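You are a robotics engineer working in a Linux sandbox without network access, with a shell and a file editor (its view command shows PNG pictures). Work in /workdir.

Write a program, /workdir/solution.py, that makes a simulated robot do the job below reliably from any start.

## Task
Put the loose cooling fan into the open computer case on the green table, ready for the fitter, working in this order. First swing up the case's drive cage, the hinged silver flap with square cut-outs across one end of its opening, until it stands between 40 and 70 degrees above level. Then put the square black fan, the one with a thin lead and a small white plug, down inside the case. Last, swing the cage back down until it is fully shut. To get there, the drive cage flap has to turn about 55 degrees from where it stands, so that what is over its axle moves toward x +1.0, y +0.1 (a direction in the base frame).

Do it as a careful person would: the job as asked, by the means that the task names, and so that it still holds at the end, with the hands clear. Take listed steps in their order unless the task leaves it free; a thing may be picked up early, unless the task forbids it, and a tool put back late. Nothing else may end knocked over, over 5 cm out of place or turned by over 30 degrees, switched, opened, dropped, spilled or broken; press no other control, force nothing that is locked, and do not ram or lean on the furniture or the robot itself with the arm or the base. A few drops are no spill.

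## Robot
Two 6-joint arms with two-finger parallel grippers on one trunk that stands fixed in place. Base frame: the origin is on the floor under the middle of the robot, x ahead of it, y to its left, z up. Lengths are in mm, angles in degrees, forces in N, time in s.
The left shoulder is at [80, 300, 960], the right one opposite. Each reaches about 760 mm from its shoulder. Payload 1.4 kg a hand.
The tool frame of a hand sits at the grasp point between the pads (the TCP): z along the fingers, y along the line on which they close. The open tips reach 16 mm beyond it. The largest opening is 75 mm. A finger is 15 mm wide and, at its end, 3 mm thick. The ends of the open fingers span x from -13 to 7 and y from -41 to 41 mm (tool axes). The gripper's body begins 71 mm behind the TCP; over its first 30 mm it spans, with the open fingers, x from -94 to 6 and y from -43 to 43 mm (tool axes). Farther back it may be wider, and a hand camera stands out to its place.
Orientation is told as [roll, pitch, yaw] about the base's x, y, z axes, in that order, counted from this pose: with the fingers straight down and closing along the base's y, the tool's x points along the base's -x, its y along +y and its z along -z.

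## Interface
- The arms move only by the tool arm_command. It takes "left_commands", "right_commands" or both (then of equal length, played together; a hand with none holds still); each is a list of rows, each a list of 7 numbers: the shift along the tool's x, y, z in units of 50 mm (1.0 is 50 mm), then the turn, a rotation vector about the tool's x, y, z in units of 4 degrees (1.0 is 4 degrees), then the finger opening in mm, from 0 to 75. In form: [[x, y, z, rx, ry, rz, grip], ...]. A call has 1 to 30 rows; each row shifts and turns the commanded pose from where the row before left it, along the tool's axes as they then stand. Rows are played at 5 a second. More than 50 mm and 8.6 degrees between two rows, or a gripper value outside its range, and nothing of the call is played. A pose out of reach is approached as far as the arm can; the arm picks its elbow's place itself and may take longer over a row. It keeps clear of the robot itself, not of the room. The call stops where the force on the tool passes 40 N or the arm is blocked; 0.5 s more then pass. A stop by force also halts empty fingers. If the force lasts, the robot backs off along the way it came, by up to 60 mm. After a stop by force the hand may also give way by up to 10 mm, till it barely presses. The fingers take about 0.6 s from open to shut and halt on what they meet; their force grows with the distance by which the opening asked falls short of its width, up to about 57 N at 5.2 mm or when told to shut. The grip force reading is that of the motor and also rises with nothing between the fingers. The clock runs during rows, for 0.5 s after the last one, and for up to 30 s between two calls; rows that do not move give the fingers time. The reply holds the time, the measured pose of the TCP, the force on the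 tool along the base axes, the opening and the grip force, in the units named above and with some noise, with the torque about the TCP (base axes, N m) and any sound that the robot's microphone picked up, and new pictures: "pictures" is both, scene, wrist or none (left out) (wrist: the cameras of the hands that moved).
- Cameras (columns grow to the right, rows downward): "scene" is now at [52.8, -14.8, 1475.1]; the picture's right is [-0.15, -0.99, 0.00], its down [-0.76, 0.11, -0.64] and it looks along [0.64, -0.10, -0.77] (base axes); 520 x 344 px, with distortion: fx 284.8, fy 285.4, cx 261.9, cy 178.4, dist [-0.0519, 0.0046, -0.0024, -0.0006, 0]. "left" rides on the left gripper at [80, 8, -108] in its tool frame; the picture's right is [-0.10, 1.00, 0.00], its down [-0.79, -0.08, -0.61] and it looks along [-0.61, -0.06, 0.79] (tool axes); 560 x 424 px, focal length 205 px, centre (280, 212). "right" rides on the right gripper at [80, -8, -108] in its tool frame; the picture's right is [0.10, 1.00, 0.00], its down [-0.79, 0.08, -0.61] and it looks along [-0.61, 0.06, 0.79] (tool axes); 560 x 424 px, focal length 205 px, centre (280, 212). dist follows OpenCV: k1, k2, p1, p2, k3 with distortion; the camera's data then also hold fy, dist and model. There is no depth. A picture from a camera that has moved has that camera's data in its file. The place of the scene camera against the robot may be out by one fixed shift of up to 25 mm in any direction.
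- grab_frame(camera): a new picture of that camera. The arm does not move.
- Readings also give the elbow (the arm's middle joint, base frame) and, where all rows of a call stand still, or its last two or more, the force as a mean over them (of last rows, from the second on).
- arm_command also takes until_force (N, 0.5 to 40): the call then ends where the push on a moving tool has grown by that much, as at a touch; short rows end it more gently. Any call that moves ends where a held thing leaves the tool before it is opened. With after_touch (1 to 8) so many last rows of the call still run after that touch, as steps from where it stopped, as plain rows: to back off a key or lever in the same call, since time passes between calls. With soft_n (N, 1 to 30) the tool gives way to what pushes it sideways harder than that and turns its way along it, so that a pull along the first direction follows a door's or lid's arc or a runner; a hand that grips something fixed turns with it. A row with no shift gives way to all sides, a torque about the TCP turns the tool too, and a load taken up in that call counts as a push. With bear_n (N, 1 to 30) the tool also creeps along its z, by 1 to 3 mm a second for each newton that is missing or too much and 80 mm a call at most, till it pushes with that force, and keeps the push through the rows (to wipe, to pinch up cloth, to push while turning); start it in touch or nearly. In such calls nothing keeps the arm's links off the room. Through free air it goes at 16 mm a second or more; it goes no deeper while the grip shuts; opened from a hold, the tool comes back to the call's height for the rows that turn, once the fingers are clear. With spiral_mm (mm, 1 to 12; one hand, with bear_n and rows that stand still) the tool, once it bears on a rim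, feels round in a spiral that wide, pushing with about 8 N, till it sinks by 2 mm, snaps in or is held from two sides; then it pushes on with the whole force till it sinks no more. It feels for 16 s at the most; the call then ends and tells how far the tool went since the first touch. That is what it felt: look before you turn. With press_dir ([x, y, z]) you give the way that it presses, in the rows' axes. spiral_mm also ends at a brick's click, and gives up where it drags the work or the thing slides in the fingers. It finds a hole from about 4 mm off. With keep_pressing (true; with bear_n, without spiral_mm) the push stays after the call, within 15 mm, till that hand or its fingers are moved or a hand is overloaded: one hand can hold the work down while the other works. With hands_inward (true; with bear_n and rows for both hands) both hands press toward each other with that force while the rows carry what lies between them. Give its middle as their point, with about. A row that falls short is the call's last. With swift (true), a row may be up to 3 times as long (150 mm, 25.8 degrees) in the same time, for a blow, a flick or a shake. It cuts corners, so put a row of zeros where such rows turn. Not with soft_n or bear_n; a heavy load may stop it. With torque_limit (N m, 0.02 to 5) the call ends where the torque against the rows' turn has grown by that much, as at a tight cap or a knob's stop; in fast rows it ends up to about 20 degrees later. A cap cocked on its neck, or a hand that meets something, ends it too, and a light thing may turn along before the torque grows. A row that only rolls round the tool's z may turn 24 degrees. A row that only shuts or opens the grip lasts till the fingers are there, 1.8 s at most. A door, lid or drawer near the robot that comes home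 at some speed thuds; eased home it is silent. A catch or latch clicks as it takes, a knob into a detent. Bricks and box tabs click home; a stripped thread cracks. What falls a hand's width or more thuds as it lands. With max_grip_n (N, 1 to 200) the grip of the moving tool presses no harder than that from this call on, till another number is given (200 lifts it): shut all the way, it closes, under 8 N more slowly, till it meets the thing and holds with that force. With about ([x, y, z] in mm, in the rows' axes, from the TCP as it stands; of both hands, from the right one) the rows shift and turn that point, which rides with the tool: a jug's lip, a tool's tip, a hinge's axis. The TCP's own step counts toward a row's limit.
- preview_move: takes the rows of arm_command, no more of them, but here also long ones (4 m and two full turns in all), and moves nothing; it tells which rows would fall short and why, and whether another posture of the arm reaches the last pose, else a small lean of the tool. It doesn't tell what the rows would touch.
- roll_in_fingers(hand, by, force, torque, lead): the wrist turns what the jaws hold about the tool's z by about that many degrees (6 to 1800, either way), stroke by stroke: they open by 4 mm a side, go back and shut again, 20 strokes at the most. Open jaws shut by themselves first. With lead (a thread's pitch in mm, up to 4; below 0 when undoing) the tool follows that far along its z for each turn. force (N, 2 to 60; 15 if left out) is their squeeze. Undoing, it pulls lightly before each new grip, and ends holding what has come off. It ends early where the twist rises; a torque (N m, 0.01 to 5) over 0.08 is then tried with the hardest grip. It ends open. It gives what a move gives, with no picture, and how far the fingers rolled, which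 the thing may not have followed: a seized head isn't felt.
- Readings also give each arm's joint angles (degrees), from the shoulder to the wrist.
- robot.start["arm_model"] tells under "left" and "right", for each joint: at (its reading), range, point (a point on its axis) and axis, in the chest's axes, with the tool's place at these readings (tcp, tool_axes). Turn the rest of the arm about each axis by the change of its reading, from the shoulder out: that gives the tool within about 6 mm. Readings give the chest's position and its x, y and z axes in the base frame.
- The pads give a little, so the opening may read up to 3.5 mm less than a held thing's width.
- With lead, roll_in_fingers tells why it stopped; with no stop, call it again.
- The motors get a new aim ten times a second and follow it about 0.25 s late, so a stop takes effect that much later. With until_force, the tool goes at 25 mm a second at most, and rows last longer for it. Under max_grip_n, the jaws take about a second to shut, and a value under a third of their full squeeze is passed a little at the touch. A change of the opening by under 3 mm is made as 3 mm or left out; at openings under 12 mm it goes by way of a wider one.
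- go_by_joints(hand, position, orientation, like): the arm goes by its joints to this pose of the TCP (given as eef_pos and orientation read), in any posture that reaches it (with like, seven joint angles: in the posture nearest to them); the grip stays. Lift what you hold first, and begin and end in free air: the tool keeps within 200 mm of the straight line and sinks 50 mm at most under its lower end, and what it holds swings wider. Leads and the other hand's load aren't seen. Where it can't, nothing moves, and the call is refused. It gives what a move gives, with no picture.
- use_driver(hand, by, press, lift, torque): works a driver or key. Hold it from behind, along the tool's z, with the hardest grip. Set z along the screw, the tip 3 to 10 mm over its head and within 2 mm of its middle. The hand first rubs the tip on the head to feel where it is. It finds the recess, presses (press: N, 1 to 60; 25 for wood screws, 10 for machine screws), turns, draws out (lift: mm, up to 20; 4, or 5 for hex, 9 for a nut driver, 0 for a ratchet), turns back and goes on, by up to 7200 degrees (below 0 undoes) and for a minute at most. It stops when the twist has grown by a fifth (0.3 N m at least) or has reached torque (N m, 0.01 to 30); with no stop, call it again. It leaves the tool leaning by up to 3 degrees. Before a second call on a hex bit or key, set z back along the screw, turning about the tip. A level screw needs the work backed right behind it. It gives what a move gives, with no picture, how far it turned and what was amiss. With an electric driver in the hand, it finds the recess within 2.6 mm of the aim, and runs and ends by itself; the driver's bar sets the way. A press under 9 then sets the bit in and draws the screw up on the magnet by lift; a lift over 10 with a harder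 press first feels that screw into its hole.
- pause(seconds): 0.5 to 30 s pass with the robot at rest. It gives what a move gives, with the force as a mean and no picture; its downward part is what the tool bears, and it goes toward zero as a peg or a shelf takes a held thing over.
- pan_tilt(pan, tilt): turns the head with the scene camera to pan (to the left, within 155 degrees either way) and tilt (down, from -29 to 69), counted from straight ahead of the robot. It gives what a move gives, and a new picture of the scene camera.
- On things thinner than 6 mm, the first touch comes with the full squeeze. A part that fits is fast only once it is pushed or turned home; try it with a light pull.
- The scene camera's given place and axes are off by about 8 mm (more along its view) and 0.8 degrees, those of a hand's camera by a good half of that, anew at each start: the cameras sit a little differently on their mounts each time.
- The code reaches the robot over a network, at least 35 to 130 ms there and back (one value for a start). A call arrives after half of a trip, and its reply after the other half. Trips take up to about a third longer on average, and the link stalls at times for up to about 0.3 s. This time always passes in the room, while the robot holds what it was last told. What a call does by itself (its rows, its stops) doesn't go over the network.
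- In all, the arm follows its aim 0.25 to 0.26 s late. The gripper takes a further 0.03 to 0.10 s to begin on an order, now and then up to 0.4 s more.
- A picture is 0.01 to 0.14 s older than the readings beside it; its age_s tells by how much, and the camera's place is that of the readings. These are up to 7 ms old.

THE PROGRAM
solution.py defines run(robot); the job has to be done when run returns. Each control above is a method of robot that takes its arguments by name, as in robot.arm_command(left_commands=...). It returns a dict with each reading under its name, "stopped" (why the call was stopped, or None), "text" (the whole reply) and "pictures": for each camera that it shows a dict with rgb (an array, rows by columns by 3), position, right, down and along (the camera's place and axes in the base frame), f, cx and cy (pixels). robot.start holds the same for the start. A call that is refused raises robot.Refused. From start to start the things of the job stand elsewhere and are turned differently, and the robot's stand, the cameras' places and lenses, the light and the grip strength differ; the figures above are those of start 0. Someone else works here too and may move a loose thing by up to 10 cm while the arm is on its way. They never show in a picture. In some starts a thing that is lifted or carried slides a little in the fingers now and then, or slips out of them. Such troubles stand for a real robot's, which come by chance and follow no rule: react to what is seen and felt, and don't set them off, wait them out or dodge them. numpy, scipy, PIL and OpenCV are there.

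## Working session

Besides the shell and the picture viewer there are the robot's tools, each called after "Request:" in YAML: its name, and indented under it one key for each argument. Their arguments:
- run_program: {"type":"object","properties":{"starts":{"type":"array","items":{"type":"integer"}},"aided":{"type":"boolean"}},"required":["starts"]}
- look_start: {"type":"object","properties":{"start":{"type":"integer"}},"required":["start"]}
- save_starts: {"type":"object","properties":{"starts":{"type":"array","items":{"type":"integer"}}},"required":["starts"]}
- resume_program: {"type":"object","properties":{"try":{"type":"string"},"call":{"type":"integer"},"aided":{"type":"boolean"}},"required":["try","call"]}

Start 0 reads:
clock: 0.0
left_eef_pos: [397.8, 298.5, 885.1]
left_orientation: [-0.1, -0.1, -0.5]
left_force: [0.3, -0.8, -0.9]
left_ft_torque: [-0.05, 0.0, 0.03]
left_gripper_width: 75.1
left_grip_force: 0.0
left_joint angles: [0.2, 26.7, 0.0, 93.2, 59.9, 89.9, -0.3]
left_elbow: [199.0, 299.0, 1196.1]
right_eef_pos: [398.2, -301.3, 884.4]
right_orientation: [0.1, -0.2, 0.0]
right_force: [-0.2, -0.2, 0.0]
right_ft_torque: [-0.01, -0.03, 0.0]
right_gripper_width: 75.1
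right_grip_force: 0.0
right_joint angles: [-0.3, 26.8, 0.0, 93.3, 59.7, 89.9, -0.3]
right_elbow: [199.0, -301.0, 1195.9]
chest position: [0.2, 0.1, 959.9]
chest axes: [[1.0, 0.0, 0.0], [0.0, 1.0, 0.0], [0.0, 0.0, 1.0]]
head pan, tilt: [-8.5, 49.9]
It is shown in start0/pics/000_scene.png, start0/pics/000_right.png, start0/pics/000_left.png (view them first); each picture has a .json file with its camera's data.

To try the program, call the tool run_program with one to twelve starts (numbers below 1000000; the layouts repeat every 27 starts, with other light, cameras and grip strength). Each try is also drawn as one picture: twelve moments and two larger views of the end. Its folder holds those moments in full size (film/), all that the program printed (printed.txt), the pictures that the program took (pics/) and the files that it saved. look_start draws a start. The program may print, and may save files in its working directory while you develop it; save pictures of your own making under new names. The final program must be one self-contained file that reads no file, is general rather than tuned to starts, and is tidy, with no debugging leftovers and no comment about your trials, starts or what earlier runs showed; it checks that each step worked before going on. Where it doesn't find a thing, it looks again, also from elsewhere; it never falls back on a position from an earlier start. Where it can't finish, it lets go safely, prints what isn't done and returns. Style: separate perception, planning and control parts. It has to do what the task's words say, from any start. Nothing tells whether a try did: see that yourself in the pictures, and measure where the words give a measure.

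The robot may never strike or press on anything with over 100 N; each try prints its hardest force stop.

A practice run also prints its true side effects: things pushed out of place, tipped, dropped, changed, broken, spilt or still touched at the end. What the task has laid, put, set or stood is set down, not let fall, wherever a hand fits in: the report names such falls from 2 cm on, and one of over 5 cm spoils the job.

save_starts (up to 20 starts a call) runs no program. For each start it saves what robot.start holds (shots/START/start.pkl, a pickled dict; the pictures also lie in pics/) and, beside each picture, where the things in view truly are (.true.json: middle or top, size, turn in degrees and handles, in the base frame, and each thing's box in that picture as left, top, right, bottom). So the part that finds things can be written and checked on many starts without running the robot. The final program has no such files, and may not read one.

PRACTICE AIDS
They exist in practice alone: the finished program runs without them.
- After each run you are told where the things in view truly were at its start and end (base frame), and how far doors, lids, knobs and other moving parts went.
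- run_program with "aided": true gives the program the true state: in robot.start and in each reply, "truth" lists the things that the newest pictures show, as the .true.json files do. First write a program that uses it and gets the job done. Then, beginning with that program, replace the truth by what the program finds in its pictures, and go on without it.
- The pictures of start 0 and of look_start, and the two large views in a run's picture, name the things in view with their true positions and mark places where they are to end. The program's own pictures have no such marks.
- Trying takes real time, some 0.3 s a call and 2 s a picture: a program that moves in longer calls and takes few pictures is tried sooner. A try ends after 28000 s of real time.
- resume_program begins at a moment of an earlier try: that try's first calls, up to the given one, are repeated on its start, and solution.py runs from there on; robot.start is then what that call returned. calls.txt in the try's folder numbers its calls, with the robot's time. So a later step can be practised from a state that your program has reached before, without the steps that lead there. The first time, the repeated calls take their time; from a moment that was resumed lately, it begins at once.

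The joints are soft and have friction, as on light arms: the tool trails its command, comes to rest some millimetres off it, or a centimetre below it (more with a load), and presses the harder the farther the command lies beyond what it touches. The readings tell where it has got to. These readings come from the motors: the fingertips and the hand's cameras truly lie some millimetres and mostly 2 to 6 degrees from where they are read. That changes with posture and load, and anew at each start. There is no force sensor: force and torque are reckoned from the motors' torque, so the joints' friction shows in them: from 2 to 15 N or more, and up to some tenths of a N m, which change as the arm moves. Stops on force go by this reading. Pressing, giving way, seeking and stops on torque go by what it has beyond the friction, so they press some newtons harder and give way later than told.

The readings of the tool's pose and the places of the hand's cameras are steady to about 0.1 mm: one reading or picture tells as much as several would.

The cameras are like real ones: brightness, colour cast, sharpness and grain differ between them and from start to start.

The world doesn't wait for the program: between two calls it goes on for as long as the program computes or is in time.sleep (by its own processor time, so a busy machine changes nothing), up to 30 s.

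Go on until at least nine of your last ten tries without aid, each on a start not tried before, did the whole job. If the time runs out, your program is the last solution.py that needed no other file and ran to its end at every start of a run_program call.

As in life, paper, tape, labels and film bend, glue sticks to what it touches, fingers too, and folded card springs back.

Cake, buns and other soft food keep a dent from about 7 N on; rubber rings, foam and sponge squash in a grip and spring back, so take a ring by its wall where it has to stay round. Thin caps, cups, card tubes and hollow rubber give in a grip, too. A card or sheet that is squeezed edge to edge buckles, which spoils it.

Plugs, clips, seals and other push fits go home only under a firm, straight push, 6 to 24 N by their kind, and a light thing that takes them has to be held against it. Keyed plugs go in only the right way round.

```bash
cd /workdir; ls -laR . | head -50; cat start0/pics/*.json; python3 --version; nproc; free -g
```

```text
.:
total 16
drwxr-xr-x  4 agent agent 4096 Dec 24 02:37 .
drwxr-xr-x 22 root  root  4096 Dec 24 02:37 ..
drwxr-xr-x  2 agent agent 4096 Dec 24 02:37 pics
drwxr-xr-x  3 agent agent 4096 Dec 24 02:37 start0

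./pics:
total 8
drwxr-xr-x 2 agent agent 4096 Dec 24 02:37 .
drwxr-xr-x 4 agent agent 4096 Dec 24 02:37 ..

./start0:
total 12
drwxr-xr-x 3 agent agent 4096 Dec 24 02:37 .
drwxr-xr-x 4 agent agent 4096 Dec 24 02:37 ..
drwxr-xr-x 2 agent agent 4096 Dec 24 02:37 pics

./start0/pics:
total 960
drwxr-xr-x 2 agent agent   4096 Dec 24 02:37 .
drwxr-xr-x 3 agent agent   4096 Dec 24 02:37 ..
-rw-r--r-- 1 agent agent    196 Jan  1  1970 000_left.json
-rw-r--r-- 1 agent agent 341686 Jan  1  1970 000_left.png
-rw-r--r-- 1 agent agent    194 Jan  1  1970 000_right.json
-rw-r--r-- 1 agent agent 355856 Jan  1  1970 000_right.png
-rw-r--r-- 1 agent agent    276 Jan  1  1970 000_scene.json
-rw-r--r-- 1 agent agent 262086 Jan  1  1970 000_scene.png
{"position": [316.4, 307.1, 992.5], "right": [0.1059, 0.9944, -0.002], "down": [0.7855, -0.0825, 0.6134], "along": [0.6098, -0.0666, -0.7898], "f": 205.4, "cx": 280.0, "cy": 212.0, "age_s": 0.028}{"position": [317.8, -308.9, 991.3], "right": [-0.0981, 0.9951, 0.0019], "down": [0.7849, 0.0762, 0.615], "along": [0.6118, 0.0617, -0.7885], "f": 205.4, "cx": 280.0, "cy": 212.0, "age_s": 0.02}{"position": [52.8, -14.8, 1475.1], "right": [-0.1484, -0.9889, 0.0], "down": [-0.7566, 0.1136, -0.6439], "along": [0.6368, -0.0956, -0.7651], "f": 284.8, "cx": 261.9, "cy": 178.4, "fy": 285.4, "dist": [-0.0519, 0.0046, -0.0024, -0.0006, 0], "model": "radial", "age_s": 0.026}Python 3.13.15
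2
               total        used        free      shared  buff/cache   available
Mem:               3           0           3           0           0           3
Swap:              0           0           0
```

View /workdir/start0/pics/000_scene.png

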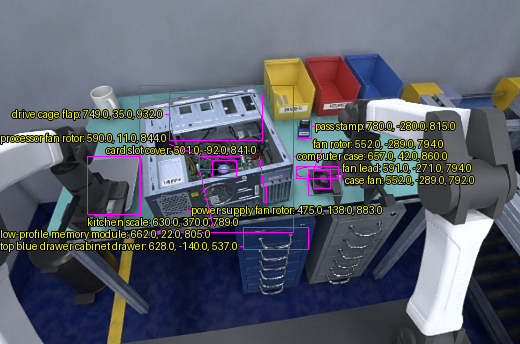

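View /workdir/start0/pics/000_right.png

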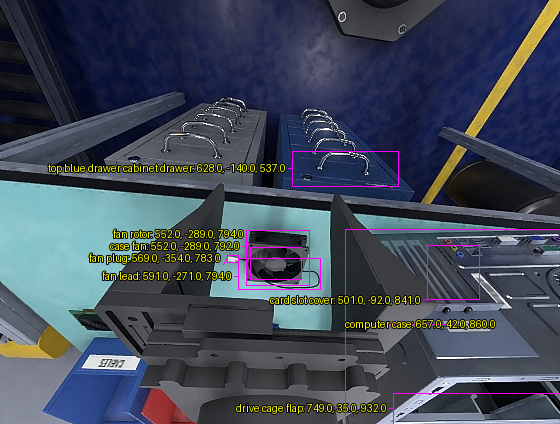

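View /workdir/start0/pics/000_left.png

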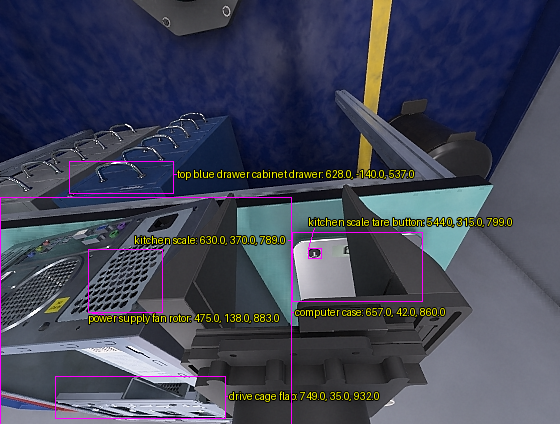

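Request:
save_starts:
  starts: [0,1,2,3,4,5,6,7,8,9,10,11,12,13]

```text
shots/0: start.pkl, pics/000_scene.true.json, pics/000_right.true.json, pics/000_left.true.json
shots/1: start.pkl, pics/000_scene.true.json, pics/000_right.true.json, pics/000_left.true.json
shots/2: start.pkl, pics/000_scene.true.json, pics/000_right.true.json, pics/000_left.true.json
shots/3: start.pkl, pics/000_scene.true.json, pics/000_right.true.json, pics/000_left.true.json
shots/4: start.pkl, pics/000_scene.true.json, pics/000_right.true.json, pics/000_left.true.json
shots/5: start.pkl, pics/000_scene.true.json, pics/000_right.true.json, pics/000_left.true.json
shots/6: start.pkl, pics/000_scene.true.json, pics/000_right.true.json, pics/000_left.true.json
shots/7: start.pkl, pics/000_scene.true.json, pics/000_right.true.json, pics/000_left.true.json
shots/8: start.pkl, pics/000_scene.true.json, pics/000_right.true.json, pics/000_left.true.json
shots/9: start.pkl, pics/000_scene.true.json, pics/000_right.true.json, pics/000_left.true.json
shots/10: start.pkl, pics/000_scene.true.json, pics/000_right.true.json, pics/000_left.true.json
shots/11: start.pkl, pics/000_scene.true.json, pics/000_right.true.json, pics/000_left.true.json
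shots/12: start.pkl, pics/000_scene.true.json, pics/000_right.true.json, pics/000_left.true.json
shots/13: start.pkl, pics/000_scene.true.json, pics/000_right.true.json, pics/000_left.true.json
```

Request:
look_start:
  start: 1

```text
clock: 0.0
left_eef_pos: [307.5, 302.5, 886.7]
left_orientation: [0.5, -0.5, 0.1]
left_force: [-0.2, 0.0, 0.6]
left_ft_torque: [0.01, 0.0, -0.01]
left_gripper_width: 75.1
left_grip_force: 0.1
left_joint angles: [-0.3, 7.7, 0.0, 118.0, 53.7, 90.5, -0.2]
left_elbow: [115.0, 300.0, 1222.2]
right_eef_pos: [398.8, -300.1, 885.4]
right_orientation: [-0.4, -0.5, 0.4]
right_force: [0.0, 0.8, 0.4]
right_ft_torque: [0.0, -0.01, 0.0]
right_gripper_width: 75.1
right_grip_force: 0.0
right_joint angles: [0.2, 26.6, 0.0, 93.3, 59.6, 90.4, -0.3]
right_elbow: [198.1, -299.8, 1196.1]
chest position: [-0.0, -0.1, 960.0]
chest axes: [[1.0, 0.0, 0.0], [0.0, 1.0, 0.0], [0.0, 0.0, 1.0]]
head pan, tilt: [12.8, 41.8]
pictures: runs/002_start1/pics/000_scene.png, runs/002_start1/pics/000_right.png, runs/002_start1/pics/000_left.png
```

```bash
cd /workdir; cat shots/0/pics/000_scene.true.json; echo; python3 -c "
import pickle,pprint
d=pickle.load(open('shots/0/start.pkl','rb'))
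for k,v in d.items():
    if k=='pictures':
        for c,p in v.items(): print(c,{a:(b if a!='rgb' else b.shape) for a,b in p.items()})
    else: print(k, v)
"; pip list 2>/dev/null
```

```text
{"time_s": 0.0, "things": [{"name": "drive cage flap", "centre": [749.0, 35.0, 932.0], "handles": [[692.0, -39.0, 934.0]], "moves": "turns", "axis": [-0.15, 0.99, 0.0], "pivot": [811.0, 29.0, 937.0], "now": -0.0, "shut_open": [0.0, 95.0], "box": [169, 93, 262, 140]}, {"name": "case fan", "centre": [552.0, -289.0, 792.0], "size": [80.0, 80.0, 25.0], "yaw": 179.0, "tilt": 0, "foot_top_z": [780.0, 805.0], "box": [308, 169, 341, 195]}, {"name": "computer case", "centre": [657.0, 42.0, 860.0], "size": [373.0, 390.0, 161.0], "yaw": -82.0, "tilt": 0, "foot_top_z": [780.0, 941.0], "box": [139, 85, 293, 232]}, {"name": "kitchen scale tare button", "centre": [544.0, 315.0, 799.0], "handles": [[544.0, 315.0, 801.0]], "moves": "slides", "axis": [0.0, 0.0, -1.0], "now": -0.0, "shut_open": [0.0, 2.0]}, {"name": "power supply fan rotor", "centre": [475.0, 138.0, 883.0], "moves": "turns", "axis": [0.99, 0.15, 0.0], "pivot": [460.0, 136.0, 883.0], "now": 0.0, "shut_open": [0.0, 360.0], "box": [161, 195, 187, 211]}, {"name": "fan rotor", "centre": [552.0, -289.0, 794.0], "moves": "turns", "axis": [0.0, 0.0, 1.0], "pivot": [552.0, -289.0, 780.0], "now": -1.8, "shut_open": [0.0, 360.0], "box": [313, 170, 330, 188]}, {"name": "fan plug", "centre": [569.0, -354.0, 783.0], "size": [8.0, 5.0, 13.0], "yaw": 178.0, "tilt": 89, "foot_top_z": [780.0, 786.0]}, {"name": "fan lead", "centre": [591.0, -271.0, 794.0], "corners": [[569.0, -347.0, 783.0], [606.0, -216.0, 795.0], [593.0, -216.0, 785.0], [569.0, -347.0, 783.0]], "top_z": 806.0, "box": [296, 166, 338, 178]}, {"name": "card slot cover", "centre": [501.0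, -92.0, 841.0], "size": [16.0, 15.0, 92.0], "yaw": -82.0, "tilt": 0, "foot_top_z": [795.0, 887.0], "box": [263, 186, 266, 202]}, {"name": "kitchen scale", "centre": [630.0, 370.0, 789.0], "size": [170.0, 220.0, 18.0], "yaw": -90.0, "tilt": 0, "foot_top_z": [780.0, 798.0], "box": [87, 156, 140, 214]}, {"name": "processor fan rotor", "centre": [590.0, 11.0, 844.0], "moves": "turns", "axis": [0.0, 0.0, 1.0], "pivot": [590.0, 11.0, 830.0], "now": -0.0, "shut_open": [0.0, 360.0], "box": [212, 160, 236, 177]}, {"name": "pass stamp", "centre": [780.0, -280.0, 815.0], "size": [44.0, 26.0, 70.0], "yaw": -100.0, "tilt": 0, "foot_top_z": [780.0, 850.0], "box": [297, 119, 311, 138]}, {"name": "low-profile memory module", "centre": [662.0, 22.0, 805.0], "size": [133.0, 3.0, 18.0], "yaw": -82.0, "tilt": 0, "foot_top_z": [796.0, 814.0], "box": [199, 156, 241, 169]}, {"name": "top blue drawer cabinet drawer", "centre": [628.0, -140.0, 537.0], "handles": [[470.0, -140.0, 552.0]], "moves": "slides", "axis": [-1.0, 0.0, 0.0], "now": 0.0, "shut_open": [0.0, 315.0], "box": [243, 227, 308, 249]}]}
stopped None
text clock: 0.0
left_eef_pos: [397.8, 298.5, 885.1]
left_orientation: [-0.1, -0.1, -0.5]
left_force: [0.3, -0.8, -0.9]
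left_ft_torque: [-0.05, 0.0, 0.03]
left_gripper_width: 75.1
left_grip_force: 0.0
left_joint angles: [0.2, 26.7, 0.0, 93.2, 59.9, 89.9, -0.3]
left_elbow: [199.0, 299.0, 1196.1]
right_eef_pos: [398.2, -301.3, 884.4]
right_orientation: [0.1, -0.2, 0.0]
right_force: [-0.2, -0.2, 0.0]
right_ft_torque: [-0.01, -0.03, 0.0]
right_gripper_width: 75.1
right_grip_force: 0.0
right_joint angles: [-0.3, 26.8, 0.0, 93.3, 59.7, 89.9, -0.3]
right_elbow: [199.0, -301.0, 1195.9]
chest position: [0.2, 0.1, 959.9]
chest axes: [[1.0, 0.0, 0.0], [0.0, 1.0, 0.0], [0.0, 0.0, 1.0]]
head pan, tilt: [-8.5, 49.9]
clock 0.0
left_eef_pos [397.8, 298.5, 885.1]
left_orientation [-0.1, -0.1, -0.5]
left_force [0.3, -0.8, -0.9]
left_ft_torque [-0.05, 0.0, 0.03]
left_gripper_width 75.1
left_grip_force 0.0
left_joint angles [0.2, 26.7, 0.0, 93.2, 59.9, 89.9, -0.3]
left_elbow [199.0, 299.0, 1196.1]
right_eef_pos [398.2, -301.3, 884.4]
right_orientation [0.1, -0.2, 0.0]
right_force [-0.2, -0.2, 0.0]
right_ft_torque [-0.01, -0.03, 0.0]
right_gripper_width 75.1
right_grip_force 0.0
right_joint angles [-0.3, 26.8, 0.0, 93.3, 59.7, 89.9, -0.3]
right_elbow [199.0, -301.0, 1195.9]
chest position [0.2, 0.1, 959.9]
chest axes [[1.0, 0.0, 0.0], [0.0, 1.0, 0.0], [0.0, 0.0, 1.0]]
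head pan, tilt [-8.5, 49.9]
scene {'position': array([  52.8,  -14.8, 1475.1]), 'right': array([-0.1484, -0.9889,  0.    ]), 'down': array([-0.7566,  0.1136, -0.6439]), 'along': array([ 0.6368, -0.0956, -0.7651]), 'f': 284.8, 'cx': 261.9, 'cy': 178.4, 'fy': 285.4, 'dist': array([-0.0519,  0.0046, -0.0024, -0.0006,  0.    ]), 'model': 'radial', 'age_s': 0.026, 'rgb': (344, 520, 3)}
right {'position': array([ 317.8, -308.9,  991.3]), 'right': array([-0.0981,  0.9951,  0.0019]), 'down': array([0.7849, 0.0762, 0.615 ]), 'along': array([ 0.6118,  0.0617, -0.7885]), 'f': 205.4, 'cx': 280.0, 'cy': 212.0, 'age_s': 0.02, 'rgb': (424, 560, 3)}
left {'position': array([316.4, 307.1, 992.5]), 'right': array([ 0.1059,  0.9944, -0.002 ]), 'down': array([ 0.7855, -0.0825,  0.6134]), 'along': array([ 0.6098, -0.0666, -0.7898]), 'f': 205.4, 'cx': 280.0, 'cy': 212.0, 'age_s': 0.028, 'rgb': (424, 560, 3)}
arm_model {'left': {'at': [0.24, 26.74, 0.0, 93.19, 59.94, 89.89, -0.28], 'range': [[-148.0, 173.0], [-88.0, 118.0], [0.0, 0.0], [2.0, 175.0], [-88.0, 88.0], [2.0, 178.0], [-118.0, 118.0]], 'point': [[60.0, 300.0, -40.9], [80.0, 299.9, 0.0], [80.0, 299.9, 0.0], [198.8, 299.4, 235.8], [441.0, 298.4, 165.5], [480.7, 298.2, 91.6], [441.3, 298.3, 56.2]], 'axis': [[0.0, 0.0, -1.0], [0.0042, 1.0, 0.0], [0.0, 0.0, 0.0], [0.0042, 1.0, 0.0], [0.0042, 1.0, 0.0], [1.0, -0.0042, 0.0023], [-0.0023, 0.0019, 1.0]], 'slides': [False, False, False, False, False, False, False], 'tcp': [397.6, 298.5, -74.9], 'tool_axes': [[-1.0, 0.0091, -0.0023], [0.0091, 1.0, -0.0019], [0.0023, -0.0019, -1.0]]}, 'right': {'at': [-0.25, 26.82, 0.0, 93.26, 59.69, 89.87, -0.25], 'range': [[-148.0, 173.0], [-88.0, 118.0], [0.0, 0.0], [2.0, 175.0], [-88.0, 88.0], [2.0, 178.0], [-118.0, 118.0]], 'point': [[60.0, -300.0, -40.9],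 [80.0, -300.1, 0.0], [80.0, -300.1, 0.0], [199.1, -300.6, 235.6], [441.2, -301.7, 164.7], [481.0, -301.9, 90.9], [441.6, -301.6, 55.4]], 'axis': [[0.0, 0.0, 1.0], [0.0044, 1.0, 0.0], [0.0, 0.0, 0.0], [0.0044, 1.0, 0.0], [0.0044, 1.0, 0.0], [-1.0, 0.0044, -0.004], [0.004, 0.0023, -1.0]], 'slides': [False, False, False, False, False, False, False], 'tcp': [398.1, -301.3, -75.7], 'tool_axes': [[-1.0, 0.0, -0.004], [0.0, 1.0, 0.0023], [0.004, 0.0023, -1.0]]}}
```

View /workdir/runs/002_start1/pics/000_scene.png

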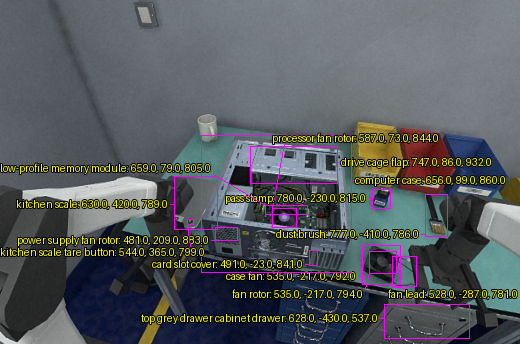

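Request:
save_starts:
  starts: [14,15,16,17,18,19,20,21,22,23,24,25,26]

```text
shots/14: start.pkl, pics/000_scene.true.json, pics/000_right.true.json, pics/000_left.true.json
shots/15: start.pkl, pics/000_scene.true.json, pics/000_right.true.json, pics/000_left.true.json
shots/16: start.pkl, pics/000_scene.true.json, pics/000_right.true.json, pics/000_left.true.json
shots/17: start.pkl, pics/000_scene.true.json, pics/000_right.true.json, pics/000_left.true.json
shots/18: start.pkl, pics/000_scene.true.json, pics/000_right.true.json, pics/000_left.true.json
shots/19: start.pkl, pics/000_scene.true.json, pics/000_right.true.json, pics/000_left.true.json
shots/20: start.pkl, pics/000_scene.true.json, pics/000_right.true.json, pics/000_left.true.json
shots/21: start.pkl, pics/000_scene.true.json, pics/000_right.true.json, pics/000_left.true.json
shots/22: start.pkl, pics/000_scene.true.json, pics/000_right.true.json, pics/000_left.true.json
shots/23: start.pkl, pics/000_scene.true.json, pics/000_right.true.json, pics/000_left.true.json
shots/24: start.pkl, pics/000_scene.true.json, pics/000_right.true.json, pics/000_left.true.json
shots/25: start.pkl, pics/000_scene.true.json, pics/000_right.true.json, pics/000_left.true.json
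shots/26: start.pkl, pics/000_scene.true.json, pics/000_right.true.json, pics/000_left.true.json
```

```bash
cd /workdir; mkdir -p dev; cat > dev/tab.py <<'E'
import json,pickle,glob,numpy as np
for s in range(27):
    try: d=pickle.load(open(f'shots/{s}/start.pkl','rb'))
    except Exception as e: continue
    T={}
    for c in ['scene','right','left']:
        for t in json.load(open(f'shots/{s}/pics/000_{c}.true.json'))['things']: T.setdefault(t['name'],t)
    f=T.get('case fan',{}); c=T['computer case']; fl=T['drive cage flap']
    print(s,'case',c['centre'],c['size'],c['yaw'],'| flap',fl['pivot'],fl['axis'],fl['handles'],fl['now'],'| fan',f.get('centre'),f.get('yaw'),f.get('size'),'| plug',T.get('fan plug',{}).get('centre'))
    print('     L',d['left_eef_pos'],'R',d['right_eef_pos'],d['head pan, tilt'],d['chest position'],d['pictures']['scene']['position'],d['pictures']['scene']['f'],[k for k in T if k not in('case fan','computer case','drive cage flap','fan plug','fan lead','fan rotor','processor fan rotor','power supply fan rotor')])
E
python3 dev/tab.py
```

```text
0 case [657.0, 42.0, 860.0] [373.0, 390.0, 161.0] -82.0 | flap [811.0, 29.0, 937.0] [-0.15, 0.99, 0.0] [[692.0, -39.0, 934.0]] -0.0 | fan [552.0, -289.0, 792.0] 179.0 [80.0, 80.0, 25.0] | plug [569.0, -354.0, 783.0]
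     L [397.8, 298.5, 885.1] R [398.2, -301.3, 884.4] [-8.5, 49.9] [0.2, 0.1, 959.9] [  52.8  -14.8 1475.1] 284.8 ['kitchen scale tare button', 'card slot cover', 'kitchen scale', 'pass stamp', 'low-profile memory module', 'top blue drawer cabinet drawer']
1 case [656.0, 99.0, 860.0] [373.0, 390.0, 161.0] -86.0 | flap [809.0, 75.0, 937.0] [-0.07, 1.0, 0.0] [[685.0, 16.0, 934.0]] -0.0 | fan [535.0, -217.0, 792.0] -17.0 [80.0, 80.0, 25.0] | plug [570.0, -303.0, 783.0]
     L [307.5, 302.5, 886.7] R [398.8, -300.1, 885.4] [12.8, 41.8] [-0.0, -0.1, 960.0] [  61.5   24.4 1490. ] 271.7 ['kitchen scale tare button', 'card slot cover', 'kitchen scale', 'dust brush', 'pass stamp', 'low-profile memory module', 'top grey drawer cabinet drawer']
2 case [522.0, 309.0, 860.0] [373.0, 390.0, 161.0] -85.0 | flap [675.0, 286.0, 937.0] [-0.08, 1.0, 0.0] [[552.0, 226.0, 934.0]] -0.0 | fan [564.0, -46.0, 792.0] -151.0 [80.0, 80.0, 25.0] | plug [470.0, -104.0, 783.0]
     L [399.6, 300.7, 886.6] R [396.6, -299.9, 884.3] [35.7, 48.6] [-0.1, 0.1, 960.0] [  36.5   59.4 1477.4] 228.5 ['card slot cover', 'low-profile memory module', 'dust brush', 'graphics card', 'top grey drawer cabinet drawer', 'pass stamp', 'top blue drawer cabinet drawer']
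3 case [685.0, 82.0, 860.0] [373.0, 390.0, 161.0] -90.0 | flap [836.0, 46.0, 937.0] [0.0, 1.0, 0.0] [[708.0, -4.0, 934.0]] -0.0 | fan [597.0, -178.0, 794.0] 169.0 [80.0, 80.0, 25.0] | plug [570.0, -303.0, 782.0]
     L [398.1, 299.2, 885.7] R [396.6, -302.5, 884.5] [-8.1, 43.3] [-0.1, -0.1, 960.2] [  61.4  -15.3 1487.2] 281.0 ['kitchen scale', 'card slot cover', 'low-profile memory module', 'dust brush', 'pass stamp', 'top grey drawer cabinet drawer']
4 case [645.0, 125.0, 860.0] [373.0, 390.0, 161.0] -91.0 | flap [796.0, 87.0, 937.0] [0.01, 1.0, 0.0] [[667.0, 39.0, 934.0]] -0.0 | fan [611.0, -174.0, 794.0] 124.0 [80.0, 80.0, 25.0] | plug [520.0, -304.0, 782.0]
     L [305.8, 297.8, 885.2] R [398.3, -301.2, 884.5] [22.6, 40.4] [0.1, -0.0, 960.0] [  57.2   42.9 1492.7] 233.2 ['kitchen scale tare button', 'kitchen scale', 'card slot cover', 'pass stamp', 'dust brush', 'low-profile memory module', 'top grey drawer cabinet drawer', 'graphics card']
5 case [685.0, 82.0, 860.0] [373.0, 390.0, 161.0] -90.0 | flap [836.0, 46.0, 937.0] [0.0, 1.0, 0.0] [[708.0, -4.0, 934.0]] -0.0 | fan [664.0, -275.0, 792.0] -43.0 [80.0, 80.0, 25.0] | plug [570.0, -303.0, 782.0]
     L [397.4, 300.3, 886.3] R [398.1, -300.1, 885.6] [1.5, 38.5] [-0.1, -0.1, 960.2] [  67.7    3.  1496.4] 232.5 ['kitchen scale tare button', 'kitchen scale', 'card slot cover', 'low-profile memory module', 'dust brush', 'pass stamp', 'top grey drawer cabinet drawer']
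6 case [550.0, 303.0, 860.0] [373.0, 390.0, 161.0] -97.0 | flap [696.0, 249.0, 937.0] [0.12, 0.99, 0.0] [[563.0, 215.0, 934.0]] -0.0 | fan [579.0, 2.0, 794.0] 121.0 [80.0, 80.0, 25.0] | plug [470.0, -104.0, 782.0]
     L [398.2, 302.2, 886.7] R [398.4, -298.9, 884.3] [10.8, 50.8] [-0.2, 0.2, 960.1] [  50.9   18.4 1473.5] 231.9 ['card slot cover', 'low-profile memory module', 'dust brush', 'graphics card', 'kitchen scale', 'top grey drawer cabinet drawer', 'pass stamp', 'top blue drawer cabinet drawer']
7 case [685.0, 82.0, 860.0] [373.0, 390.0, 161.0] -90.0 | flap [836.0, 46.0, 937.0] [0.0, 1.0, 0.0] [[708.0, -4.0, 934.0]] -0.0 | fan [565.0, -172.0, 792.0] -61.0 [80.0, 80.0, 25.0] | plug [570.0, -304.0, 783.0]
     L [396.7, 300.8, 885.7] R [396.4, -300.6, 884.6] [-11.4, 49.8] [0.1, 0.0, 960.1] [  52.   -19.7 1475.2] 244.1 ['kitchen scale tare button', 'kitchen scale', 'card slot cover', 'low-profile memory module', 'dust brush', 'pass stamp', 'top grey drawer cabinet drawer']
8 case [678.0, 35.0, 860.0] [373.0, 390.0, 161.0] -89.0 | flap [830.0, 2.0, 937.0] [-0.02, 1.0, 0.0] [[702.0, -50.0, 934.0]] -0.0 | fan [556.0, -230.0, 792.0] 118.0 [80.0, 80.0, 25.0] | plug [570.0, -354.0, 783.0]
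     L [397.6, 299.6, 885.1] R [397.9, -297.8, 884.4] [3.6, 49.9] [-0.0, -0.0, 960.0] [  53.7    6.2 1475.1] 270.8 ['kitchen scale tare button', 'card slot cover', 'kitchen scale', 'pass stamp', 'low-profile memory module', 'top blue drawer cabinet drawer']
9 case [635.0, 82.0, 860.0] [373.0, 390.0, 161.0] -90.0 | flap [786.0, 46.0, 937.0] [0.0, 1.0, 0.0] [[658.0, -4.0, 934.0]] -0.0 | fan [583.0, -299.0, 792.0] 7.0 [80.0, 80.0, 25.0] | plug [520.0, -304.0, 783.0]
     L [306.8, 299.4, 885.4] R [393.6, -300.9, 884.6] [12.9, 48.7] [0.1, -0.0, 960.2] [  53.    22.8 1477.2] 257.9 ['kitchen scale tare button', 'card slot cover', 'kitchen scale', 'pass stamp', 'dust brush', 'top grey drawer cabinet drawer', 'low-profile memory module', 'graphics card']
10 case [685.0, 82.0, 860.0] [373.0, 390.0, 161.0] -90.0 | flap [836.0, 46.0, 937.0] [0.0, 1.0, 0.0] [[708.0, -4.0, 934.0]] -0.0 | fan [562.0, -203.0, 792.0] -123.0 [80.0, 80.0, 25.0] | plug [570.0, -303.0, 782.0]
     L [397.0, 300.1, 886.6] R [397.1, -300.1, 885.7] [1.0, 50.9] [-0.0, -0.0, 960.0] [  52.5    1.8 1473.4] 275.8 ['kitchen scale tare button', 'kitchen scale', 'card slot cover', 'low-profile memory module', 'dust brush', 'pass stamp', 'top grey drawer cabinet drawer']
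11 case [685.0, 82.0, 860.0] [373.0, 390.0, 161.0] -90.0 | flap [836.0, 46.0, 937.0] [0.0, 1.0, 0.0] [[708.0, -4.0, 934.0]] -0.0 | fan [667.0, -295.0, 792.0] -168.0 [80.0, 80.0, 25.0] | plug [570.0, -304.0, 783.0]
     L [398.1, 299.5, 885.0] R [397.4, -301.4, 884.3] [-6.2, 52.9] [0.0, 0.0, 960.2] [  49.   -10.4 1470. ] 281.6 ['kitchen scale tare button', 'kitchen scale', 'card slot cover', 'low-profile memory module', 'dust brush', 'pass stamp', 'top grey drawer cabinet drawer']
12 case [654.0, 133.0, 860.0] [373.0, 390.0, 161.0] -95.0 | flap [802.0, 85.0, 937.0] [0.09, 1.0, 0.0] [[670.0, 46.0, 934.0]] -0.0 | fan [670.0, -184.0, 792.0] -55.0 [80.0, 80.0, 25.0] | plug [570.0, -254.0, 783.0]
     L [304.9, 298.4, 887.9] R [394.9, -302.9, 884.4] [22.5, 45.7] [-0.2, 0.1, 960.2] [  51.4   40.4 1482.6] 225.8 ['card slot cover', 'kitchen scale', 'dust brush', 'low-profile memory module', 'pass stamp', 'top grey drawer cabinet drawer', 'graphics card']
13 case [628.0, 153.0, 860.0] [373.0, 390.0, 161.0] -83.0 | flap [782.0, 137.0, 937.0] [-0.13, 0.99, 0.0] [[662.0, 71.0, 934.0]] -0.0 | fan [600.0, -128.0, 792.0] -122.0 [80.0, 80.0, 25.0] | plug None
     L [306.4, 300.5, 886.5] R [398.0, -299.8, 885.8] [12.4, 46.1] [-0.1, 0.1, 960.0] [  56.6   22.5 1481.9] 264.4 ['card slot cover', 'low-profile memory module', 'dust brush', 'kitchen scale', 'top grey drawer cabinet drawer', 'pass stamp', 'graphics card']
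14 case [635.0, 32.0, 860.0] [373.0, 390.0, 161.0] -90.0 | flap [786.0, -4.0, 937.0] [0.0, 1.0, 0.0] [[658.0, -54.0, 934.0]] -0.0 | fan [494.0, -224.0, 792.0] 27.0 [80.0, 80.0, 25.0] | plug [520.0, -354.0, 782.0]
     L [396.6, 298.7, 886.5] R [393.9, -302.9, 884.5] [6.2, 42.8] [-0.2, 0.1, 959.9] [  62.3   11.9 1488. ] 233.1 ['kitchen scale tare button', 'kitchen scale', 'card slot cover', 'pass stamp', 'low-profile memory module', 'top blue drawer cabinet drawer', 'top grey drawer cabinet drawer']
15 case [635.0, 82.0, 860.0] [373.0, 390.0, 161.0] -90.0 | flap [786.0, 46.0, 937.0] [0.0, 1.0, 0.0] [[658.0, -4.0, 934.0]] -0.0 | fan [490.0, -212.0, 792.0] 120.0 [80.0, 80.0, 25.0] | plug [520.0, -304.0, 783.0]
     L [305.9, 300.1, 885.8] R [397.0, -300.1, 885.0] [-1.5, 49.9] [0.0, -0.1, 959.8] [  53.9   -2.5 1475.2] 292.6 ['kitchen scale tare button', 'card slot cover', 'kitchen scale', 'pass stamp', 'dust brush', 'top grey drawer cabinet drawer', 'low-profile memory module', 'graphics card']
16 case [645.0, 146.0, 860.0] [373.0, 390.0, 161.0] -92.0 | flap [795.0, 105.0, 937.0] [0.03, 1.0, 0.0] [[665.0, 59.0, 934.0]] -0.0 | fan [518.0, -163.0, 794.0] -137.0 [80.0, 80.0, 25.0] | plug [569.0, -254.0, 782.0]
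     L [306.6, 302.3, 885.5] R [397.1, -303.0, 884.3] [8.1, 44.9] [-0.0, 0.0, 959.9] [  59.4   15.  1484.1] 288.2 ['kitchen scale tare button', 'card slot cover', 'kitchen scale', 'dust brush', 'low-profile memory module', 'pass stamp', 'top grey drawer cabinet drawer', 'graphics card']
17 case [534.0, 305.0, 860.0] [373.0, 390.0, 161.0] -94.0 | flap [682.0, 258.0, 937.0] [0.07, 1.0, 0.0] [[551.0, 218.0, 934.0]] -0.0 | fan [586.0, -117.0, 794.0] 92.0 [80.0, 80.0, 25.0] | plug [471.0, -105.0, 783.0]
     L [397.8, 298.4, 886.1] R [396.6, -297.8, 884.3] [17.5, 55.6] [-0.0, 0.0, 959.9] [  41.3   27.5 1465.6] 292.3 ['card slot cover', 'low-profile memory module', 'dust brush', 'graphics card', 'kitchen scale', 'top grey drawer cabinet drawer', 'pass stamp', 'top blue drawer cabinet drawer']
18 case [685.0, 132.0, 860.0] [373.0, 390.0, 161.0] -90.0 | flap [836.0, 96.0, 937.0] [0.0, 1.0, 0.0] [[708.0, 46.0, 934.0]] -0.0 | fan [676.0, -173.0, 792.0] -58.0 [80.0, 80.0, 25.0] | plug [570.0, -254.0, 783.0]
     L [395.5, 302.3, 887.2] R [396.5, -302.7, 884.2] [15.7, 52.9] [0.0, 0.2, 960.0] [  46.    25.9 1469.9] 266.2 ['card slot cover', 'kitchen scale', 'low-profile memory module', 'dust brush', 'pass stamp', 'top grey drawer cabinet drawer', 'graphics card']
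19 case [676.0, 145.0, 860.0] [373.0, 390.0, 161.0] -91.0 | flap [827.0, 107.0, 937.0] [0.01, 1.0, 0.0] [[698.0, 59.0, 934.0]] -0.0 | fan [600.0, -161.0, 792.0] 49.0 [80.0, 80.0, 25.0] | plug [570.0, -254.0, 783.0]
     L [306.8, 298.4, 885.0] R [394.4, -302.7, 884.9] [12.1, 50.8] [0.2, 0.1, 960.0] [  50.5   20.7 1473.6] 286.8 ['kitchen scale tare button', 'card slot cover', 'kitchen scale', 'dust brush', 'pass stamp', 'low-profile memory module', 'top grey drawer cabinet drawer', 'graphics card']
20 case [685.0, 82.0, 860.0] [373.0, 390.0, 161.0] -90.0 | flap [836.0, 46.0, 937.0] [0.0, 1.0, 0.0] [[708.0, -4.0, 934.0]] -0.0 | fan [681.0, -243.0, 792.0] -39.0 [80.0, 80.0, 25.0] | plug [570.0, -304.0, 783.0]
     L [407.2, 298.0, 890.4] R [398.0, -299.9, 884.5] [9.6, 44.9] [0.0, -0.0, 960.1] [  59.1   17.8 1484.2] 288.1 ['kitchen scale tare button', 'kitchen scale', 'card slot cover', 'low-profile memory module', 'dust brush', 'pass stamp', 'top grey drawer cabinet drawer']
21 case [649.0, 68.0, 860.0] [373.0, 390.0, 161.0] -92.0 | flap [798.0, 26.0, 937.0] [0.04, 1.0, 0.0] [[668.0, -19.0, 934.0]] -0.0 | fan [631.0, -270.0, 794.0] 178.0 [80.0, 80.0, 25.0] | plug [570.0, -353.0, 783.0]
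     L [306.2, 302.5, 885.3] R [397.9, -302.3, 884.5] [6.3, 50.7] [-0.1, 0.1, 960.0] [  52.2   10.8 1473.7] 285.7 ['kitchen scale tare button', 'card slot cover', 'kitchen scale', 'pass stamp', 'dust brush', 'low-profile memory module', 'top blue drawer cabinet drawer']
22 case [668.0, 71.0, 860.0] [373.0, 390.0, 161.0] -89.0 | flap [820.0, 40.0, 937.0] [-0.02, 1.0, 0.0] [[693.0, -14.0, 934.0]] -0.0 | fan [526.0, -285.0, 792.0] 95.0 [80.0, 80.0, 25.0] | plug [570.0, -354.0, 783.0]
     L [306.6, 302.2, 885.5] R [398.3, -301.0, 884.3] [-5.8, 40.3] [0.0, 0.2, 960.1] [  65.2  -11.2 1492.8] 288.2 ['kitchen scale tare button', 'card slot cover', 'kitchen scale', 'pass stamp', 'dust brush', 'top blue drawer cabinet drawer', 'low-profile memory module']
23 case [667.0, 115.0, 860.0] [373.0, 390.0, 161.0] -90.0 | flap [818.0, 78.0, 937.0] [0.0, 1.0, 0.0] [[690.0, 29.0, 934.0]] -0.0 | fan [677.0, -320.0, 792.0] -159.0 [80.0, 80.0, 25.0] | plug [570.0, -304.0, 783.0]
     L [305.6, 298.0, 886.3] R [397.7, -299.6, 885.6] [12.4, 49.4] [-0.2, -0.2, 960.0] [  52.4   21.7 1476.1] 292.9 ['kitchen scale tare button', 'card slot cover', 'kitchen scale', 'dust brush', 'pass stamp', 'low-profile memory module', 'top grey drawer cabinet drawer']
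24 case [681.0, 169.0, 860.0] [373.0, 390.0, 161.0] -93.0 | flap [830.0, 126.0, 937.0] [0.05, 1.0, 0.0] [[700.0, 82.0, 934.0]] -0.0 | fan [630.0, -125.0, 792.0] 68.0 [80.0, 80.0, 25.0] | plug [620.0, -254.0, 782.0]
     L [397.3, 300.8, 885.0] R [398.7, -297.8, 884.6] [11.2, 46.1] [-0.1, -0.1, 959.9] [  57.1   20.4 1482. ] 262.1 ['card slot cover', 'low-profile memory module', 'kitchen scale', 'dust brush']
25 case [635.0, 82.0, 860.0] [373.0, 390.0, 161.0] -90.0 | flap [786.0, 46.0, 937.0] [0.0, 1.0, 0.0] [[658.0, -4.0, 934.0]] -0.0 | fan [539.0, -208.0, 792.0] 143.0 [80.0, 80.0, 25.0] | plug [520.0, -304.0, 783.0]
     L [306.4, 298.1, 886.0] R [397.7, -300.3, 885.3] [-2.7, 52.2] [0.1, -0.1, 960.1] [  50.6   -4.5 1471.2] 288.5 ['kitchen scale tare button', 'card slot cover', 'kitchen scale', 'pass stamp', 'dust brush', 'top grey drawer cabinet drawer', 'low-profile memory module', 'graphics card']
26 case [635.0, 132.0, 860.0] [373.0, 390.0, 161.0] -90.0 | flap [786.0, 96.0, 937.0] [0.0, 1.0, 0.0] [[658.0, 46.0, 934.0]] -0.0 | fan [589.0, -122.0, 792.0] 74.0 [80.0, 80.0, 25.0] | plug [520.0, -254.0, 783.0]
     L [306.2, 300.3, 885.4] R [397.1, -297.3, 884.6] [1.4, 49.3] [-0.2, -0.1, 959.9] [  54.7    2.5 1476.1] 288.9 ['card slot cover', 'kitchen scale', 'dust brush', 'pass stamp', 'low-profile memory module', 'top grey drawer cabinet drawer', 'graphics card']
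```

```bash
cd /workdir; cat > dev/mont.py <<'E'
import pickle,numpy as np,cv2
ims=[]
for s in range(27):
    d=pickle.load(open(f'shots/{s}/start.pkl','rb'))
    im=d['pictures']['scene']['rgb'][:,:,::-1].copy()
    cv2.putText(im,str(s),(5,20),0,0.7,(0,255,255),2)
    ims.append(im)
for k in range(3):
    cv2.imwrite(f'dev/m{k}.png',np.vstack([np.hstack(ims[k*9+r*3:k*9+r*3+3]) for r in range(3)]))
d=pickle.load(open(f'shots/15/start.pkl','rb'))
im=d['pictures']['scene']['rgb'][:,:,::-1]
cv2.imwrite('dev/a.png',cv2.resize(im[60:260,110:390],None,fx=5,fy=5,interpolation=cv2.INTER_CUBIC))
E
python3 dev/mont.py
```

```text
(no output)
```

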